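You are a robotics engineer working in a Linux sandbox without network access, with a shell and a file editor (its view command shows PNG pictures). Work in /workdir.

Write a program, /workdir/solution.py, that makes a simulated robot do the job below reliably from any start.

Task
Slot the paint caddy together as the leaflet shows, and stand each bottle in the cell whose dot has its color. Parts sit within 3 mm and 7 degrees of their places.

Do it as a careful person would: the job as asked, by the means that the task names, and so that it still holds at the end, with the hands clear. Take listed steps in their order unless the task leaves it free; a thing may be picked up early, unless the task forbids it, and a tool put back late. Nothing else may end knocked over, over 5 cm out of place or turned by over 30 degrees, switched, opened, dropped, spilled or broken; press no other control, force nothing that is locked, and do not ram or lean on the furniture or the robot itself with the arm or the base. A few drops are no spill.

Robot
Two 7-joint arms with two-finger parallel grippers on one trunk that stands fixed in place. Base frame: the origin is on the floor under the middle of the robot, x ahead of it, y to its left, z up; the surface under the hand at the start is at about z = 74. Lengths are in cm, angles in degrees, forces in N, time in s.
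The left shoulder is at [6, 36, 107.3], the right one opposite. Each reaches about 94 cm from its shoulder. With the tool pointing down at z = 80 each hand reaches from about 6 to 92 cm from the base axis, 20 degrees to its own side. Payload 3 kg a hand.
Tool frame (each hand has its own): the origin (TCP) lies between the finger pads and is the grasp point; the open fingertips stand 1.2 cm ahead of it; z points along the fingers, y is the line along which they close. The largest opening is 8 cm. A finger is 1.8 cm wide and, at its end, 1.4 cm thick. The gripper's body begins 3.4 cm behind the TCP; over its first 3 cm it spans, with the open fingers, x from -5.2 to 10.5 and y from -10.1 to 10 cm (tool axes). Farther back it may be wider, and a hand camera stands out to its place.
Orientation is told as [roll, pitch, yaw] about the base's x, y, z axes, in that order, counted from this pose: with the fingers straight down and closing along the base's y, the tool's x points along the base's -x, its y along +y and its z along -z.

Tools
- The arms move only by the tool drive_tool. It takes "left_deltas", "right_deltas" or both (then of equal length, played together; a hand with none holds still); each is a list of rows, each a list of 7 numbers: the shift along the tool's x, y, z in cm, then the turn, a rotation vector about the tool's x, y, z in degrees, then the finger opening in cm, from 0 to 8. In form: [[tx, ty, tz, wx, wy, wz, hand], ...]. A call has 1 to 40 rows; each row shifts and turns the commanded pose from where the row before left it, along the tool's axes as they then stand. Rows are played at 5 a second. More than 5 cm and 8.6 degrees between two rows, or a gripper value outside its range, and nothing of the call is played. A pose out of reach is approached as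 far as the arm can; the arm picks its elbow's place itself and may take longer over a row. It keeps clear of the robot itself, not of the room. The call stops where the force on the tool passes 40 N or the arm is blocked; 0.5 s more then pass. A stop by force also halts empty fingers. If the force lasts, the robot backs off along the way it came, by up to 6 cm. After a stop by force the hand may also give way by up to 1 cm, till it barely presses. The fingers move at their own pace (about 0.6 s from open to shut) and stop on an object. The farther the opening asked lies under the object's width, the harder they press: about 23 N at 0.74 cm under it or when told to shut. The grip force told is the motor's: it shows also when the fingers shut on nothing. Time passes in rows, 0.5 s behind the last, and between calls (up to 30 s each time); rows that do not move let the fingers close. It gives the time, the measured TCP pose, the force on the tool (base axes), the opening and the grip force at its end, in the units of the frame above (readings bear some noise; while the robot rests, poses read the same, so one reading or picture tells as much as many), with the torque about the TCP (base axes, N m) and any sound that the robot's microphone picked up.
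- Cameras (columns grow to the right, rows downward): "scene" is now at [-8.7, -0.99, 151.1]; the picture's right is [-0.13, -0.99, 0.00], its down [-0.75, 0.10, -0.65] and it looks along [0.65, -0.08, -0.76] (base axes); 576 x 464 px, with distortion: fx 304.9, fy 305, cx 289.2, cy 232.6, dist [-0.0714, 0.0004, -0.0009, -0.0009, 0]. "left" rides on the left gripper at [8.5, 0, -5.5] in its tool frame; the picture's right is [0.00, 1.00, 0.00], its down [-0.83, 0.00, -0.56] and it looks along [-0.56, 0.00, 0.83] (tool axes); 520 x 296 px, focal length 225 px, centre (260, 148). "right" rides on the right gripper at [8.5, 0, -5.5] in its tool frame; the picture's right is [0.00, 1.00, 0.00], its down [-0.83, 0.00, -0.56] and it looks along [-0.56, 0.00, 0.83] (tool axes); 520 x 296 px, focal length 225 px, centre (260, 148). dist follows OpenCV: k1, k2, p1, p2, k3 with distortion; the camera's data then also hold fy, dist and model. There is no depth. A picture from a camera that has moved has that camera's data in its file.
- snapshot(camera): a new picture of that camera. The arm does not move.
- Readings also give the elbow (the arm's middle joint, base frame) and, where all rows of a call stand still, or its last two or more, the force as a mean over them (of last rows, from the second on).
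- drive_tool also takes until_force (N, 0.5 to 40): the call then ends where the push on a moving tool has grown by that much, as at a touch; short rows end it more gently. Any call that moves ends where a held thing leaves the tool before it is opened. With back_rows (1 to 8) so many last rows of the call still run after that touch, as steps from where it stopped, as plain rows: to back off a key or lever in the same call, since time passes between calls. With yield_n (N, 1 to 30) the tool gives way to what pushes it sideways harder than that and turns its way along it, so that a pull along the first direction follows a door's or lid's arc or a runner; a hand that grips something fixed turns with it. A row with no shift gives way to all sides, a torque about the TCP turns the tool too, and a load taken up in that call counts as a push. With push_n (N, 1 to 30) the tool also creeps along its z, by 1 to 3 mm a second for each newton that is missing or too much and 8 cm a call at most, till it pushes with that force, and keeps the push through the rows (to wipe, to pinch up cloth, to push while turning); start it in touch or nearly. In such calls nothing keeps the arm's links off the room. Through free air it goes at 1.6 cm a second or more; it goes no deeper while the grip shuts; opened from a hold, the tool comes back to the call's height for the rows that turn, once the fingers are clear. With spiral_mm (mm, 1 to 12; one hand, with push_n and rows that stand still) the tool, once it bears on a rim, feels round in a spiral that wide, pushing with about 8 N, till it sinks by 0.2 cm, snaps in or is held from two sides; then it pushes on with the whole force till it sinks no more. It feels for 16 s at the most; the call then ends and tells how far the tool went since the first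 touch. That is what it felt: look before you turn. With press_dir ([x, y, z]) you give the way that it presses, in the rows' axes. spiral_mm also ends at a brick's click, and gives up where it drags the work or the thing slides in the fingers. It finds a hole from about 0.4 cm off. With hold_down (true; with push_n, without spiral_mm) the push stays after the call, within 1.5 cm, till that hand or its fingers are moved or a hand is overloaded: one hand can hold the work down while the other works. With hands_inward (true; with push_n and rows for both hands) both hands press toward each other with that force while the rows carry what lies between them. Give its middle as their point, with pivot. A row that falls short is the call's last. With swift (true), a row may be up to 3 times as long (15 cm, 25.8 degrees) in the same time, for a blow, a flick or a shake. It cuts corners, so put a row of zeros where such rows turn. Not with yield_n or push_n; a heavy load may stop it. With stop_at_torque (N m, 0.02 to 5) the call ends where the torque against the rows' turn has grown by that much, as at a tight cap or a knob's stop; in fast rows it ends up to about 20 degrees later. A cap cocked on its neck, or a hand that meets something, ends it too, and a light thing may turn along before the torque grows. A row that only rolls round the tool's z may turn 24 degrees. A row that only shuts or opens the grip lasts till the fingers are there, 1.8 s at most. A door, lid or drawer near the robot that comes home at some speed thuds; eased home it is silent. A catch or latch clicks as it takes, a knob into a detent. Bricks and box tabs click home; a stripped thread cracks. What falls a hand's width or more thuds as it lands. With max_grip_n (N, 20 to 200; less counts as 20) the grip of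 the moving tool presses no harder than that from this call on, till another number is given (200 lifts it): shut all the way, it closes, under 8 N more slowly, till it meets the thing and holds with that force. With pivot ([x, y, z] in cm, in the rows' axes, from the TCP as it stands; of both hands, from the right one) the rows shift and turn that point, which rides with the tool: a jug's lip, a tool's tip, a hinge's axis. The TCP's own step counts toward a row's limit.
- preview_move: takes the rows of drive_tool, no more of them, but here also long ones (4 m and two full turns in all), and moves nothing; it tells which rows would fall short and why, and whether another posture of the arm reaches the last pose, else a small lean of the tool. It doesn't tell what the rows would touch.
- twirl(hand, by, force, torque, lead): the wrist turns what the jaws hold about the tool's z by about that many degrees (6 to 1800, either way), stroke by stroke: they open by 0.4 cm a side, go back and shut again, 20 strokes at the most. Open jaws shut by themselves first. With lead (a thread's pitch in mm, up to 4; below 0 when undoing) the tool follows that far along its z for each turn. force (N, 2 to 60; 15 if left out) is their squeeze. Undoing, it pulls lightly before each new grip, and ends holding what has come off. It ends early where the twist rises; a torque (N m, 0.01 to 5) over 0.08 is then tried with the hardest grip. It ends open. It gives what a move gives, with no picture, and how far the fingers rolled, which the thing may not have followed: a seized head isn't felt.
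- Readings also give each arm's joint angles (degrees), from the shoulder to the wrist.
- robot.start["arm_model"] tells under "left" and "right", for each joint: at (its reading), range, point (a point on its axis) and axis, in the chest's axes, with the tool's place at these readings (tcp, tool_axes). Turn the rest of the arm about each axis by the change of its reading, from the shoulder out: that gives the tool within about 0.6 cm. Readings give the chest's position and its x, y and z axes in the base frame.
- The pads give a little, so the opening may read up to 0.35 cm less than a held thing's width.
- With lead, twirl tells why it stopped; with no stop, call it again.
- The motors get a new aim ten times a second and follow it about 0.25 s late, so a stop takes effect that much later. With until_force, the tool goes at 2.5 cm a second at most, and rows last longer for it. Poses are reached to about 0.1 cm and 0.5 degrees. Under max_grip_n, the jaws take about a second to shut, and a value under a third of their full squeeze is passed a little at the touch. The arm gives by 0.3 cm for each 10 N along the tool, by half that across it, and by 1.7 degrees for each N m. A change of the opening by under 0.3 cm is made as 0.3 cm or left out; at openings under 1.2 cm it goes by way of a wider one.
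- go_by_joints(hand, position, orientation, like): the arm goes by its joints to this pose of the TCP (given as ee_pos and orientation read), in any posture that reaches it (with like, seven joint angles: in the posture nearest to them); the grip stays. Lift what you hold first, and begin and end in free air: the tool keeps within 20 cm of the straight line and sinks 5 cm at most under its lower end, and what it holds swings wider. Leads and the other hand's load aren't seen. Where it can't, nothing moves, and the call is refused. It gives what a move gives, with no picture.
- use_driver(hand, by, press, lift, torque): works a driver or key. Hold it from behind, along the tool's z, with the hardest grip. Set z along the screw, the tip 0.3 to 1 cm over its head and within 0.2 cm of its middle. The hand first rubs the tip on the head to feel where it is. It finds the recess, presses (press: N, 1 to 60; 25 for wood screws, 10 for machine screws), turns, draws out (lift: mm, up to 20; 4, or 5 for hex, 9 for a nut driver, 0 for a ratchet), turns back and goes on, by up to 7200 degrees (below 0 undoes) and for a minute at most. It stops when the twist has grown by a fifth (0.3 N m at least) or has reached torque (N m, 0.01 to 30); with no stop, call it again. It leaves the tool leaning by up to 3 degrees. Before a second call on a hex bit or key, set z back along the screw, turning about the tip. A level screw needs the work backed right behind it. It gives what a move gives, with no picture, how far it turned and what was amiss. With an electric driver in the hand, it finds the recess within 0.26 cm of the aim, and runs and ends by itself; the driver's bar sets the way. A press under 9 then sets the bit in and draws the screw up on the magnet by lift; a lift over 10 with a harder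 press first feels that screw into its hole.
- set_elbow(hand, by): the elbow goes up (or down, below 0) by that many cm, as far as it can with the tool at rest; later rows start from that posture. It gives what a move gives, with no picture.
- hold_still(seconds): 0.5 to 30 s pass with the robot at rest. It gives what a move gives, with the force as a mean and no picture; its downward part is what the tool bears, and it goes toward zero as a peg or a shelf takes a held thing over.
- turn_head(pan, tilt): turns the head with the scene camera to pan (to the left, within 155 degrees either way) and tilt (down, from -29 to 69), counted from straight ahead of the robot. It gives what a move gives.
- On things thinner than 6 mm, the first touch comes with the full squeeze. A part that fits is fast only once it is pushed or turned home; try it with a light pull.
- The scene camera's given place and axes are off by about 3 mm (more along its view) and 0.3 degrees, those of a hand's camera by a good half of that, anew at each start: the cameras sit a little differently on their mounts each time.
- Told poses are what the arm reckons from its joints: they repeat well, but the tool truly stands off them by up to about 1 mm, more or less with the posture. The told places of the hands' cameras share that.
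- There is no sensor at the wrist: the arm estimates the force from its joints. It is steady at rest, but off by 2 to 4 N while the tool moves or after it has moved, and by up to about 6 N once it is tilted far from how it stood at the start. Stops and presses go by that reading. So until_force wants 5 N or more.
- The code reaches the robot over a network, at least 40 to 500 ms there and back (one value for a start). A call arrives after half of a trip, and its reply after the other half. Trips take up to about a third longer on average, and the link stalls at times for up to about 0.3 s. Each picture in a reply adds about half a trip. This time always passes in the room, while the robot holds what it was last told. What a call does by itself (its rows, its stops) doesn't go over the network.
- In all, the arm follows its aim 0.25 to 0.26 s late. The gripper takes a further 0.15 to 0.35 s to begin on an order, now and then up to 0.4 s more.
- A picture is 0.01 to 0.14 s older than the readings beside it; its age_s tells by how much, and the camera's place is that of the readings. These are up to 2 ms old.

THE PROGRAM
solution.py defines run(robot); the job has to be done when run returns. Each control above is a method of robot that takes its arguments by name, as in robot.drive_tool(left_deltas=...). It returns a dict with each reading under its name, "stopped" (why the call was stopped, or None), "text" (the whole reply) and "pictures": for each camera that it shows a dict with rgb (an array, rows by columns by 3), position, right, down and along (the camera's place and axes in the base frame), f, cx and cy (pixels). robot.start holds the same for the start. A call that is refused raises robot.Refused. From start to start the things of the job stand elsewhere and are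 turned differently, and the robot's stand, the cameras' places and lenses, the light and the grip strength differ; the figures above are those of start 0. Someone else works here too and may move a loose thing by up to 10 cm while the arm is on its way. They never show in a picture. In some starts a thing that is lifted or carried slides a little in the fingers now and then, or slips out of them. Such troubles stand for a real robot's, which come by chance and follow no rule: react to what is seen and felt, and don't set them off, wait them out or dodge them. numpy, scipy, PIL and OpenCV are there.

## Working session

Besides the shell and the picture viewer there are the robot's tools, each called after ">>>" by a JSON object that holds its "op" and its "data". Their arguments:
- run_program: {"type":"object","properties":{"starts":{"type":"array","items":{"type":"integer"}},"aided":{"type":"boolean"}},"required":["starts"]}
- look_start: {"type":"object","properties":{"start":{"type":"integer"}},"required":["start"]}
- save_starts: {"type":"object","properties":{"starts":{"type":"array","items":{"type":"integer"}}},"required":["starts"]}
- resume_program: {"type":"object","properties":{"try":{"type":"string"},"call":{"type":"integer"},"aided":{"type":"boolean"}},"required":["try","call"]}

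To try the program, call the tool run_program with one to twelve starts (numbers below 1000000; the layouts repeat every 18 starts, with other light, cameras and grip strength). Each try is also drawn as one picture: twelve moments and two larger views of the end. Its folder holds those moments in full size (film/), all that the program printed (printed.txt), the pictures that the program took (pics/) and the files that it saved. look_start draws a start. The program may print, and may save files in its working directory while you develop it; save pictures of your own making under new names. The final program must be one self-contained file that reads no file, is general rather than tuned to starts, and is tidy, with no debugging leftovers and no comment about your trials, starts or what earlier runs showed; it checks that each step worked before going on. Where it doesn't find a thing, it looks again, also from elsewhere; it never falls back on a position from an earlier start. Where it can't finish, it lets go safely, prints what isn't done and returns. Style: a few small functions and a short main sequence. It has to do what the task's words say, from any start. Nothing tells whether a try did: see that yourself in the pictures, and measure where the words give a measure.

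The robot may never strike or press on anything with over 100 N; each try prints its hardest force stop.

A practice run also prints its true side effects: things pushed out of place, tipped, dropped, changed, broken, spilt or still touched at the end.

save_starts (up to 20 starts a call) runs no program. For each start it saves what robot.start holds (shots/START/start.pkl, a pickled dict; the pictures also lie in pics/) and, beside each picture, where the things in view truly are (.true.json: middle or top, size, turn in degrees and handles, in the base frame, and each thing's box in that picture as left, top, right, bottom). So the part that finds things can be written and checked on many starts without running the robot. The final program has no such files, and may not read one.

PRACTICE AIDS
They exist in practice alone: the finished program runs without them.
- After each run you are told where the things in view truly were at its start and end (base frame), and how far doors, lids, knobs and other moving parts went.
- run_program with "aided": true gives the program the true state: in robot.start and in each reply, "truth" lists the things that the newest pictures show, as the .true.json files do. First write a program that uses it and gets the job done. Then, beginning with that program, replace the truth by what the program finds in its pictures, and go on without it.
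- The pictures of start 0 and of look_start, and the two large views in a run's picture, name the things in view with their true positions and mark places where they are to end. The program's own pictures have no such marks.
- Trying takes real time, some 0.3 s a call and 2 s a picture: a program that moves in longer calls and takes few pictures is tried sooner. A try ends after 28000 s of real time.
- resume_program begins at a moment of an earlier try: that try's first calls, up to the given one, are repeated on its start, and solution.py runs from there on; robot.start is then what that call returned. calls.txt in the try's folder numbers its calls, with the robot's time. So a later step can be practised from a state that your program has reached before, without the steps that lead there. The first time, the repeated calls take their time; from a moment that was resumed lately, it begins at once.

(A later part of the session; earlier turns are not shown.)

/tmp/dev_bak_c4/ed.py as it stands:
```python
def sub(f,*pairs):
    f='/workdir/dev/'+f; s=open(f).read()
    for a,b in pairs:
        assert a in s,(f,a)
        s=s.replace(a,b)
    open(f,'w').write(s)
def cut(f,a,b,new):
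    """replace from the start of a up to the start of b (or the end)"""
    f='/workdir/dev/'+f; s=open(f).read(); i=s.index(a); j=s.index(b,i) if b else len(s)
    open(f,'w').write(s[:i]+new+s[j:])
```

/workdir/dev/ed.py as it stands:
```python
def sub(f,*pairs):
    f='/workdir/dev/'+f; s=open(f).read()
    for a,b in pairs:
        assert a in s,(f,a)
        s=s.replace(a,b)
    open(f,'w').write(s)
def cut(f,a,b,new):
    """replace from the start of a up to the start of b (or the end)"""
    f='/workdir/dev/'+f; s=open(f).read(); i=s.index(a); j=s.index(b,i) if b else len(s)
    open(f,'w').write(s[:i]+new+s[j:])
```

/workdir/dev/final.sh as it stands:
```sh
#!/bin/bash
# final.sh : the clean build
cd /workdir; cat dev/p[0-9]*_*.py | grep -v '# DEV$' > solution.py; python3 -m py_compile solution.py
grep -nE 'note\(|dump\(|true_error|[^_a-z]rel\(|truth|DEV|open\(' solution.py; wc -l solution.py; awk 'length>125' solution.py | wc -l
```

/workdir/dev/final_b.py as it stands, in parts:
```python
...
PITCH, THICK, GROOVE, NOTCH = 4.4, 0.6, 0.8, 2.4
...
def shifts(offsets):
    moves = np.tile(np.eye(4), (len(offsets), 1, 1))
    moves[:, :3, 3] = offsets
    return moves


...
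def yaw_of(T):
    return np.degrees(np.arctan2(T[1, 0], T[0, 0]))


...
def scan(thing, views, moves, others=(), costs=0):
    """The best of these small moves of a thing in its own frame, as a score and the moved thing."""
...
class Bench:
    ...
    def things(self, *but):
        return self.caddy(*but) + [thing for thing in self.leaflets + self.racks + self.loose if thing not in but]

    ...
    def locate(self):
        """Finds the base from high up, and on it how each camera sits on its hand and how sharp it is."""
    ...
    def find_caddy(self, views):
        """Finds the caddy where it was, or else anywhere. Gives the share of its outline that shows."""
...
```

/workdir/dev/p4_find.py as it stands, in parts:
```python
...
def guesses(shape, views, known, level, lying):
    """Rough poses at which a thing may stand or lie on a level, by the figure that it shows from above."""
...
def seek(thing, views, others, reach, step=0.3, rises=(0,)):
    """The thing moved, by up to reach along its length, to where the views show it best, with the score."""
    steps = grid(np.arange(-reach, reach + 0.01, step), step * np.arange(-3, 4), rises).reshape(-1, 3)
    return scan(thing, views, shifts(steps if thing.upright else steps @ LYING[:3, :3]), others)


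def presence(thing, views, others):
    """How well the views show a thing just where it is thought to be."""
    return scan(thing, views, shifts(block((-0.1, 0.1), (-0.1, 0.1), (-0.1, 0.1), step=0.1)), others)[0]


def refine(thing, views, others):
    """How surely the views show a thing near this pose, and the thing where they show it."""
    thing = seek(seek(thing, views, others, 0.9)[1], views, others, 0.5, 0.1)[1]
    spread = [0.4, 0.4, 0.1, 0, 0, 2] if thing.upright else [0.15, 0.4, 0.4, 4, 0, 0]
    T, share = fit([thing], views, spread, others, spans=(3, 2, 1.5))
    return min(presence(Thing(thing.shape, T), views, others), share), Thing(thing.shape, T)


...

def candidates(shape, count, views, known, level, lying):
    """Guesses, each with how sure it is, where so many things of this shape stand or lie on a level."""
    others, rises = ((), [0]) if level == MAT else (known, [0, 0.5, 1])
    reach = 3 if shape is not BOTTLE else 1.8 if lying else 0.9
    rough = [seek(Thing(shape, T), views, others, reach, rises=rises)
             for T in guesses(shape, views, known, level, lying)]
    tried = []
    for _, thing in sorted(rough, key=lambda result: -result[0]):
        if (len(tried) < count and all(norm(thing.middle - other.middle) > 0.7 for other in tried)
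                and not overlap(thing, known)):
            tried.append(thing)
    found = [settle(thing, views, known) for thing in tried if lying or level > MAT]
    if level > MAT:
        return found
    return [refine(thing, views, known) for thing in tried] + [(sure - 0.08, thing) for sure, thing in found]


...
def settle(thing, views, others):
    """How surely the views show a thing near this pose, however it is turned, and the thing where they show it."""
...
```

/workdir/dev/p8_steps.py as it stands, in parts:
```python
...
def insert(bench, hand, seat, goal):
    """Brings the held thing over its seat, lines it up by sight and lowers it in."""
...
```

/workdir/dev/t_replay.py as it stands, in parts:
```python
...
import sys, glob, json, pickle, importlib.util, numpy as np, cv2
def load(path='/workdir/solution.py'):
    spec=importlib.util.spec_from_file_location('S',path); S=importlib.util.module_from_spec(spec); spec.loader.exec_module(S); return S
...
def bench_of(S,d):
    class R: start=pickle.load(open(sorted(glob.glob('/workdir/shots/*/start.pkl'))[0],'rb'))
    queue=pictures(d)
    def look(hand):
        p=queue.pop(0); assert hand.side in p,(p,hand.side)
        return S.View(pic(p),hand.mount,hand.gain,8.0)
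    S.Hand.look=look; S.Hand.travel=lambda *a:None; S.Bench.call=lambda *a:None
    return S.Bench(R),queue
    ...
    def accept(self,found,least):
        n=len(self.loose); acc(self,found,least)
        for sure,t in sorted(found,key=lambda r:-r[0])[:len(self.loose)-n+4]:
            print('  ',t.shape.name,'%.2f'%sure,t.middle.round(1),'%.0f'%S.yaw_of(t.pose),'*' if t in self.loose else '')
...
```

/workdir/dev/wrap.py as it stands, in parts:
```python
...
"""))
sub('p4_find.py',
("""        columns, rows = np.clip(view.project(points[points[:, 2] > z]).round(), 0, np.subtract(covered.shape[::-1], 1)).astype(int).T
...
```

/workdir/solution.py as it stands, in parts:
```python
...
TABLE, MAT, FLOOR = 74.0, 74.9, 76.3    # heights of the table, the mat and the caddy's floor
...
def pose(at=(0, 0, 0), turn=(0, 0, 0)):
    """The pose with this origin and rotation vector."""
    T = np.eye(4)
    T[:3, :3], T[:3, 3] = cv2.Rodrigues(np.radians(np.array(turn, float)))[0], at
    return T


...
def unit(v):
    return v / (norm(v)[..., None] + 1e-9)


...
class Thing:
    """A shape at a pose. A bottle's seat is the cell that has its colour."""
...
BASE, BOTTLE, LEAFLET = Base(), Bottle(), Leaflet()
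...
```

```bash
cd /workdir/dev && python3 - <<'EOF'
from ed import sub
sub('p4_find.py',
('''def candidates(shape, count, views, known, level, lying):
''','''def telling(thing, views):
    """The views that can tell a thing from a mere straight line, as a plate seen edge-on cannot be."""
    return [view for view in views
            if thing.shape is BOTTLE or abs(unit(view.eye - thing.middle) @ thing.pose[:3, 1]) > 0.2]


def candidates(shape, count, views, known, level, lying):
'''),
('''    rough = [seek(Thing(shape, T), views, others, reach, rises=rises)
             for T in guesses(shape, views, known, level, lying)]
''','''    rough = [Thing(shape, T) for T in guesses(shape, views, known, level, lying)]
    rough = [seek(thing, telling(thing, views) if level == MAT else views, others, reach, rises=rises)
             for thing in rough]
'''),
('''    return [refine(thing, views, known) for thing in tried] + [(sure - 0.08, thing) for sure, thing in found]
''','''    found = [refine(thing, views, known) for thing in tried] + [(sure - 0.08, thing) for sure, thing in found]
    return [(min(sure, presence(thing, telling(thing, views), known) + 0.03), thing) for sure, thing in found]
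'''))
EOF
cd .. && cat dev/p[0-9]*_*.py | grep -v '# DEV$' > dev/cand.py && sed -i "s#def load(path='/workdir/solution.py')#def load(path='/workdir/dev/cand.py')#" dev/t_replay.py && (python3 dev/t_margin.py 028 029 030 031 032 > /tmp/margin2.txt 2>&1; cat /tmp/margin2.txt)
```

```text
Still running in the background as job /tmp/bash_jobs.1000/7f1afd3080d8 (pid 14182).
```

```bash
cut -c1-140 /tmp/margin2.txt | sed 's/_start/_/; s/views /v/'
```

```text
028_148 L4  v18 h 0.50 vs 0.16 (-17.1, -17.5) | d 0.49 vs 0.20 (2.0, 24.9) | s 0.53 vs 0.23 (-17.0, -14.7)
028_149 L5  v18 h 0.53 vs 0.15 (-2.2, 21.8) | d 0.45 vs 0.22 (2.0, 24.9) | s 0.51 vs 0.28 (-0.5, 28.2)
028_150 L6  v18 h 0.56 vs 0.16 (-1.7, 22.2) | d 0.46 vs 0.19 (-16.8, -27.3) | s 0.54 vs 0.27 (-1.1, 28.3)
028_151 L7  v18 h 0.50 vs 0.15 (-0.5, 19.6) | d 0.51 vs 0.18 (-16.7, -29.4) | s 0.53 vs 0.29 (-0.6, 28.2)
028_152 L8  v18 h 0.53 vs 0.15 (-1.5, 22.4) | d 0.42 vs 0.12 (-16.5, -29.9) | s 0.51 vs 0.34 (-0.6, 28.2)
028_153 L9  v18 h 0.54 vs 0.17 (-0.2, 20.0) | d 0.50 vs 0.24 (1.9, 24.9) | s 0.54 vs 0.30 (-0.6, 28.3)
028_154 L10 v18 h 0.52 vs 0.16 (-0.2, 19.8) | d 0.46 vs 0.19 (-16.6, -19.6) | s 0.52 vs 0.21 (-16.7, -17.0)
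028_155 L11 v18 h 0.52 vs 0.17 (-14.6, -39.9) | d 0.48 vs 0.21 (1.6, 24.4) | s 0.55 vs 0.24 (-17.1, -15.9)
028_156 L12 v18 h 0.50 vs 0.15 (-3.0, 22.3) | d 0.48 vs 0.20 (1.9, 24.9) | s 0.51 vs 0.22 (-16.7, -30.3)
028_157 L13 v18 h 0.51 vs 0.17 (-2.0, 22.1) | d 0.46 vs 0.22 (1.9, 24.6) | s 0.52 vs 0.26 (0.2, 28.9)
028_158 L14 v18 h 0.54 vs 0.21 (-16.8, -13.8) | d 0.47 vs 0.21 (-16.6, -21.7) | s 0.52 vs 0.30 (-0.6, 28.3)
028_159 L15 v18 h 0.51 vs 0.16 (-1.7, 22.0) | d 0.46 vs 0.23 (2.0, 24.7) | s 0.53 vs 0.19 (4.4, -0.1)
029_148 L4  v18 h 0.50 vs 0.16 (-2.0, 22.2) | d 0.48 vs 0.20 (1.9, 24.9) | s 0.51 vs 0.23 (-17.0, -16.0)
029_151 L7  v18 h 0.52 vs 0.14 (-0.6, 19.5) | d 0.50 vs 0.00 () | s 0.53 vs 0.32 (-0.7, 28.2)
029_152 L8  v18 h 0.51 vs 0.14 (-0.5, 19.4) | d 0.43 vs 0.12 (-0.4, 6.3) | s 0.50 vs 0.30 (-0.4, 28.3)
029_154 L10 v18 h 0.54 vs 0.15 (-0.2, 19.8) | d 0.46 vs 0.21 (-16.6, -20.1) | s 0.52 vs 0.15 (4.4, 0.1)
029_155 L11 v18 h 0.52 vs 0.12 (-4.9, 19.8) | d 0.48 vs 0.20 (1.6, 24.4) | s 0.56 vs 0.26 (-17.1, -17.6)
029_160 L16 v18 h 0.52 vs 0.16 (-0.3, 19.9) | d 0.46 vs 0.22 (1.9, 24.8) | s 0.52 vs 0.20 (-16.4, -14.8)
029_161 L17 v18 h 0.54 vs 0.18 (-16.7, -11.9) | d 0.49 vs 0.21 (1.5, 24.2) | s 0.52 vs 0.31 (-0.5, 28.3)
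029_162 L0  v18 h 0.52 vs 0.13 (-3.3, 25.2) | d 0.48 vs 0.21 (2.0, 24.8) | s 0.53 vs 0.25 (-16.7, -6.4)
029_163 L1  v18 h 0.54 vs 0.15 (-1.8, 22.1) | d 0.47 vs 0.21 (1.5, 24.3) | s 0.52 vs 0.21 (-16.9, 6.1)
029_164 L2  v18 h 0.51 vs 0.16 (-1.8, 22.2) | d 0.47 vs 0.16 (-16.7, 32.2) | s 0.52 vs 0.28 (-17.0, -11.3)
029_165 L3  v18 h 0.54 vs 0.14 (-0.3, 19.4) | d 0.48 vs 0.20 (2.0, 24.7) | s 0.52 vs 0.33 (-16.4, -24.0)
029_166 L4  v18 h 0.53 vs 0.15 (0.2, 19.9) | d 0.48 vs 0.22 (1.7, 24.4) | s 0.54 vs 0.19 (-16.8, -28.2)
030_100 L10 v18 h 0.53 vs 0.17 (-2.1, 21.9) | d 0.46 vs 0.11 (-2.3, 27.6) | s 0.53 vs 0.16 (-7.2, -1.5)
030_102 L12 v18 h 0.53 vs 0.15 (-2.4, 22.4) | d 0.47 vs 0.22 (2.0, 24.9) | s 0.54 vs 0.22 (-16.8, -20.1)
030_105 L15 v18 h 0.52 vs 0.15 (-4.2, 25.5) | d 0.46 vs 0.12 (-0.3, 2.1) | s 0.54 vs 0.20 (-7.3, -1.3)
030_110 L2  v18 h 0.53 vs 0.14 (-0.4, 19.4) | d 0.46 vs 0.24 (1.6, 23.1) | s 0.50 vs 0.31 (-0.6, 28.2)
030_115 L7  v18 h 0.50 vs 0.15 (-0.2, 19.8) | d 0.50 vs 0.21 (1.9, 24.7) | s 0.54 vs 0.27 (-1.0, 28.2)
030_117 L9  v28 h 0.54 vs 0.16 (-0.2, 19.8) | d 0.00 vs 0.22 (1.7, 24.4) !! | s 0.52 vs 0.26 (-0.9, 28.3)
030_151 L7  v18 h 0.51 vs 0.17 (-0.6, 24.2) | d 0.50 vs 0.22 (1.5, 24.4) | s 0.53 vs 0.28 (-0.6, 28.2)
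030_154 L10 v18 h 0.54 vs 0.16 (-0.3, 19.8) | d 0.43 vs 0.20 (-16.6, -20.2) | s 0.51 vs 0.16 (-16.3, -10.4)
030_163 L1  v18 h 0.55 vs 0.15 (-1.9, 22.1) | d 0.47 vs 0.22 (1.9, 24.7) | s 0.50 vs 0.27 (-0.6, 28.2)
030_70 L16 v18 h 0.51 vs 0.15 (-1.9, 22.4) | d 0.48 vs 0.21 (1.6, 24.3) | s 0.51 vs 0.23 (-16.9, -21.5)
030_91 L1  v18 h 0.53 vs 0.14 (-2.7, 22.5) | d 0.47 vs 0.21 (1.9, 24.9) | s 0.51 vs 0.29 (-0.5, 28.3)
030_94 L4  v18 h 0.49 vs 0.17 (-1.8, 22.2) | d 0.47 vs 0.22 (-17.0, -23.2) | s 0.50 vs 0.22 (-16.9, -21.2)
031_167 L5  v18 h 0.56 vs 0.16 (-2.8, 22.1) | d 0.48 vs 0.09 (-0.8, -2.2) | s 0.54 vs 0.26 (-0.0, 28.2)
031_168 L6  v18 h 0.53 vs 0.15 (-0.4, 19.5) | d 0.47 vs 0.21 (2.1, 24.9) | s 0.53 vs 0.28 (-0.0, 28.2)
031_169 L7  v18 h 0.49 vs 0.14 (-2.9, 22.4) | d 0.48 vs 0.21 (1.6, 24.3) | s 0.54 vs 0.31 (-0.5, 28.3)
031_170 L8  v18 h 0.54 vs 0.17 (-1.9, 22.0) | d 0.51 vs 0.20 (1.8, 24.6) | s 0.54 vs 0.20 (-17.2, -25.9)
031_171 L9  v18 h 0.53 vs 0.22 (-16.6, -24.2) | d 0.49 vs 0.19 (-16.8, -14.5) | s 0.54 vs 0.24 (-17.1, -9.8)
031_172 L10 v28 h 0.53 vs 0.16 (-16.8, -13.7) | d 0.45 vs 0.21 (-16.6, 11.4) | s 0.52 vs 0.27 (-0.9, 28.2)
031_173 L11 v18 h 0.49 vs 0.15 (-14.8, -39.9) | d 0.44 vs 0.18 (1.8, 24.3) | s 0.47 vs 0.32 (-17.1, -7.1)
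031_174 L12 v18 h 0.51 vs 0.17 (-1.7, 22.1) | d 0.45 vs 0.21 (2.0, 25.0) | s 0.50 vs 0.25 (-16.7, -26.8)
031_175 L13 v18 h 0.53 vs 0.16 (-1.7, 22.1) | d 0.48 vs 0.20 (2.0, 24.7) | s 0.52 vs 0.29 (-0.4, 28.2)
031_176 L14 v18 h 0.55 vs 0.23 (-16.8, -13.7) | d 0.51 vs 0.21 (2.0, 24.8) | s 0.53 vs 0.26 (0.4, 28.2)
031_179 L17 v18 h 0.55 vs 0.17 (-17.0, -12.5) | d 0.50 vs 0.20 (-16.7, -20.4) | s 0.52 vs 0.22 (-17.1, -22.4)
031_182 L2  v18 h 0.53 vs 0.15 (-0.1, 19.8) | d 0.44 vs 0.13 (-0.7, 2.0) | s 0.51 vs 0.18 (4.3, -0.1)
032_183 L3  v18 h 0.55 vs 0.15 (-1.7, 22.3) | d 0.47 vs 0.23 (-16.4, -16.4) | s 0.48 vs 0.31 (-16.4, -13.7)
032_184 L4  v18 h 0.49 vs 0.15 (-0.4, 19.4) | d 0.48 vs 0.20 (2.0, 24.9) | s 0.54 vs 0.15 (-7.1, -0.5)
032_185 L5  v18 h 0.54 vs 0.15 (-0.2, 19.7) | d 0.47 vs 0.20 (1.9, 24.6) | s 0.52 vs 0.28 (-0.6, 28.7)
032_186 L6  v18 h 0.57 vs 0.15 (-2.0, 21.9) | d 0.45 vs 0.21 (1.8, 24.4) | s 0.49 vs 0.30 (-0.5, 28.2)
032_187 L7  v18 h 0.52 vs 0.16 (-2.0, 22.1) | d 0.50 vs 0.22 (1.4, 24.4) | s 0.54 vs 0.28 (-0.5, 28.3)
032_188 L8  v18 h 0.52 vs 0.17 (-3.2, 22.2) | d 0.46 vs 0.22 (1.7, 24.4) | s 0.55 vs 0.30 (-1.2, 28.2)
032_189 L9  v18 h 0.51 vs 0.15 (-0.4, 19.8) | d 0.49 vs 0.21 (1.8, 24.7) | s 0.50 vs 0.19 (-16.5, -25.4)
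032_190 L10 v18 h 0.55 vs 0.17 (-1.8, 22.2) | d 0.51 vs 0.21 (1.8, 24.7) | s 0.52 vs 0.27 (-17.1, -21.2)
032_191 L11 v18 h 0.55 vs 0.16 (-1.6, 22.1) | d 0.51 vs 0.21 (1.9, 24.7) | s 0.54 vs 0.29 (-16.5, -11.2)
032_192 L12 v18 h 0.49 vs 0.16 (-1.9, 22.1) | d 0.48 vs 0.22 (-16.9, -32.4) | s 0.51 vs 0.30 (-0.5, 28.2)
032_193 L13 v18 h 0.53 vs 0.16 (-3.2, 22.1) | d 0.48 vs 0.23 (2.0, 24.8) | s 0.53 vs 0.31 (0.0, 28.3)
032_194 L14 v18 h 0.54 vs 0.15 (-2.0, 22.1) | d 0.46 vs 0.21 (-16.3, -21.0) | s 0.51 vs 0.31 (-0.5, 28.3)
```

```bash
cd /workdir && cat > /tmp/g.py <<'EOF'
import sys; sys.path.insert(0,'/workdir/dev')
from t_replay import *
S=load(); b,q=bench_of(S,'/workdir/runs/030_start117')
b.locate(); views=[b.hands[k].look() for k,*_ in S.OVER_TABLE]; b.find_caddy(views)
b.accept(S.candidates(S.HANDLE,15,views,b.things(),S.MAT,False),0.4)
G=S.guesses(S.DIVIDER,views,b.things(),S.MAT,False)
for k,T in enumerate(G):
    if abs(T[1,3]-18.1)<1.2 and T[0,3]<68:
        t=S.Thing(S.DIVIDER,T)
        print(k,T[:2,3].round(1),round(S.yaw_of(T)),*['%.2f %s'%(r[0],r[1].pose[:2,3].round(1)) for reach in (3,4.8) for r in [S.seek(t,S.telling(t,views),(),reach)]])
EOF
python3 /tmp/g.py
```

```text
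22 [56.8 17.6] -88 0.04 [57.3 20. ] 0.07 [57.8 14. ]
36 [47.4 18.6] 84 0.07 [47.7 18.6] 0.07 [47.7 18.6]
40 [61.  18.2] -88 0.16 [61.9 18.2] 0.16 [61.9 18.2]
51 [50.4 17.4] -88 0.08 [51.3 17.7] 0.09 [50.9 21.6]
55 [52.6 18. ] 88 0.14 [51.7 18. ] 0.14 [51.7 18. ]
57 [67.4 17.2] 88 0.24 [66.6 20.2] 0.24 [66.6 20.2]
58 [63.8 18.2] 2 0.32 [61.1 18.1] 0.32 [61.1 18.1]
```

```bash
cd /workdir/dev && python3 - <<'EOF'
from ed import sub
sub('p4_find.py',
('''            tried.append(thing)
    found = [settle(thing, views, known) for thing in tried if lying or level > MAT]
''','''            tried.append(thing)
    if shape is not BOTTLE:    # a plate's notches match too where it is taken to stand one notch further along
        tried = [scan(thing, views, shifts(np.outer((0, PITCH, -PITCH), X)), others)[1] for thing in tried]
    found = [settle(thing, views, known) for thing in tried if lying or level > MAT]
'''))
EOF
cd .. && cat dev/p[0-9]*_*.py | grep -v '# DEV$' > dev/cand.py && sed -n '/^def telling/,/^# ----/p' dev/cand.py && python3 dev/t_replay.py runs/030_start117 | grep -v bottle && python3 dev/t_margin.py 032 031 | cut -c1-140 | sed 's/_start/_/; s/views /v/'
```

```text
def telling(thing, views):
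    """The views that can tell a thing from a mere straight line, as a plate seen edge-on cannot be."""
    return [view for view in views
            if thing.shape is BOTTLE or abs(unit(view.eye - thing.middle) @ thing.pose[:3, 1]) > 0.2]


def candidates(shape, count, views, known, level, lying):
    """Guesses, each with how sure it is, where so many things of this shape stand or lie on a level."""
    others, rises = ((), [0]) if level == MAT else (known, [0, 0.5, 1])
    reach = 3 if shape is not BOTTLE else 1.8 if lying else 0.9
    rough = [Thing(shape, T) for T in guesses(shape, views, known, level, lying)]
    rough = [seek(thing, telling(thing, views) if level == MAT else views, others, reach, rises=rises)
             for thing in rough]
    tried = []
    for _, thing in sorted(rough, key=lambda result: -result[0]):
        if (len(tried) < count and all(norm(thing.middle - other.middle) > 0.7 for other in tried)
                and not overlap(thing, known)):
            tried.append(thing)
    if shape is not BOTTLE:    # a plate's notches match too where it is taken to stand one notch further along
        tried = [scan(thing, views, shifts(np.outer((0, PITCH, -PITCH), X)), others)[1] for thing in tried]
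    found = [settle(thing, views, known) for thing in tried if lying or level > MAT]
    if level > MAT:
        return found
    found = [refine(thing, views, known) for thing in tried] + [(sure - 0.08, thing) for sure, thing in found]
    return [(min(sure, presence(thing, telling(thing, views), known) + 0.03), thing) for sure, thing in found]


# ---------------------------------------------------------------- finding things that have fallen
   handle 0.54 [77.5 -8.  82.2] 90 *
   handle 0.34 [77.6 -8.2 82.2] 89 
   handle 0.16 [64.2 14.8 82.3] -0 
   handle 0.14 [62.8 17.3 82.2] 0 
   handle 0.12 [60.3 20.3 82.2] -0 
   divider 0.55 [71.7 13.6 77.7] -0 *
   divider 0.52 [71.7 18.1 77.7] 0 *
   divider 0.51 [56.7 18.1 77.8] 0 *
   divider 0.51 [56.7 13.6 77.8] 0 *
   divider 0.48 [71.7 22.6 77.7] -0 *
   divider 0.46 [56.7 22.6 77.8] 0 *
   divider 0.46 [56.7 22.6 77.8] 0 
   divider 0.46 [56.7 22.6 77.8] 1 
   divider 0.29 [71.7 22.9 77.7] 3 
   divider 0.22 [66.1 19.4 77.8] 87 
   side 0.61 [64.9 27.1 77.4] 0 *
   side 0.61 [64.9 27.1 77.4] 0 
   side 0.52 [64.9 31.6 77.4] 0 *
   side 0.52 [64.9 31.6 77.4] 0 
   side 0.52 [64.9 31.6 77.4] 0 
   side 0.27 [63.5 23.3 77.2] 0 
[64.70560351 -4.80066851 76.20939551] (array([ 47.35599551, -44.7669854 ]), array([80.31347807, 31.93312863])) runs/030_start117/pics/077_left.png
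032_183 L3  v18 h 0.55 vs 0.15 (-1.7, 22.3) | d 0.47 vs 0.23 (-16.4, -16.4) | s 0.48 vs 0.35 (-16.4, -25.4)
032_184 L4  v18 h 0.49 vs 0.15 (-0.4, 19.4) | d 0.48 vs 0.20 (2.0, 24.9) | s 0.54 vs 0.15 (-7.1, -0.5)
032_185 L5  v18 h 0.54 vs 0.15 (-0.2, 19.7) | d 0.47 vs 0.20 (1.9, 24.6) | s 0.52 vs 0.26 (-0.5, 28.7)
032_186 L6  v18 h 0.57 vs 0.15 (-2.0, 21.9) | d 0.45 vs 0.21 (1.8, 24.4) | s 0.49 vs 0.30 (-0.5, 28.2)
032_187 L7  v18 h 0.52 vs 0.16 (-2.0, 22.1) | d 0.50 vs 0.22 (1.4, 24.4) | s 0.54 vs 0.28 (-0.5, 28.3)
032_188 L8  v18 h 0.52 vs 0.17 (-3.2, 22.2) | d 0.46 vs 0.22 (1.7, 24.4) | s 0.56 vs 0.30 (-1.2, 28.2)
032_189 L9  v18 h 0.51 vs 0.15 (-0.4, 19.8) | d 0.49 vs 0.21 (1.8, 24.7) | s 0.50 vs 0.17 (-16.5, -21.1)
032_190 L10 v18 h 0.55 vs 0.17 (-1.8, 22.2) | d 0.51 vs 0.21 (1.8, 24.7) | s 0.52 vs 0.27 (-17.1, -21.2)
032_191 L11 v18 h 0.55 vs 0.16 (-1.6, 22.1) | d 0.51 vs 0.21 (1.9, 24.7) | s 0.54 vs 0.26 (0.4, 28.1)
032_192 L12 v18 h 0.49 vs 0.16 (-1.9, 22.1) | d 0.48 vs 0.22 (-16.9, -32.4) | s 0.51 vs 0.30 (-0.5, 28.2)
032_193 L13 v18 h 0.53 vs 0.16 (-3.2, 22.1) | d 0.48 vs 0.23 (2.0, 24.8) | s 0.53 vs 0.30 (0.0, 28.3)
032_194 L14 v18 h 0.54 vs 0.15 (-2.0, 22.1) | d 0.46 vs 0.21 (-16.3, -21.0) | s 0.51 vs 0.31 (-0.5, 28.3)
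031_167 L5  v18 h 0.56 vs 0.16 (-2.8, 22.1) | d 0.48 vs 0.09 (-0.8, -2.2) | s 0.54 vs 0.28 (-0.4, 28.2)
031_168 L6  v18 h 0.53 vs 0.15 (-0.4, 19.5) | d 0.47 vs 0.21 (2.1, 24.9) | s 0.53 vs 0.28 (-0.0, 28.2)
031_169 L7  v18 h 0.49 vs 0.19 (-17.2, -24.3) | d 0.48 vs 0.21 (1.6, 24.3) | s 0.54 vs 0.32 (0.1, 28.3)
031_170 L8  v18 h 0.54 vs 0.17 (-1.9, 22.0) | d 0.51 vs 0.20 (1.8, 24.6) | s 0.54 vs 0.17 (-17.2, -25.3)
031_171 L9  v18 h 0.53 vs 0.22 (-16.6, -24.2) | d 0.49 vs 0.16 (-17.0, -13.0) | s 0.54 vs 0.24 (-17.1, -9.8)
031_172 L10 v28 h 0.53 vs 0.16 (-16.8, -13.7) | d 0.45 vs 0.21 (-16.6, 11.4) | s 0.52 vs 0.27 (-0.9, 28.2)
031_173 L11 v18 h 0.49 vs 0.15 (-14.8, -39.9) | d 0.44 vs 0.18 (1.8, 24.3) | s 0.47 vs 0.32 (-17.1, -7.1)
031_174 L12 v18 h 0.51 vs 0.17 (-1.7, 22.1) | d 0.45 vs 0.21 (2.0, 25.0) | s 0.50 vs 0.25 (-0.5, 28.1)
031_175 L13 v18 h 0.53 vs 0.16 (-1.7, 22.1) | d 0.48 vs 0.20 (2.0, 24.7) | s 0.52 vs 0.28 (-0.4, 28.2)
031_176 L14 v18 h 0.55 vs 0.23 (-16.8, -13.7) | d 0.51 vs 0.21 (2.0, 24.8) | s 0.53 vs 0.26 (0.4, 28.2)
031_179 L17 v18 h 0.55 vs 0.17 (-17.0, -12.5) | d 0.50 vs 0.20 (-16.7, -20.4) | s 0.52 vs 0.22 (-17.1, -22.4)
031_182 L2  v18 h 0.53 vs 0.15 (-0.1, 19.8) | d 0.44 vs 0.13 (-0.7, 2.0) | s 0.51 vs 0.18 (4.3, -0.1)
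```

```bash
cd /workdir && bash dev/final.sh && awk 'length>120' solution.py | wc -l && cp solution.py dev/final_c.py && md5sum solution.py
```

```text
1792 solution.py
0
0
344b82d9af578528cd46031f4d167cc6  solution.py
```

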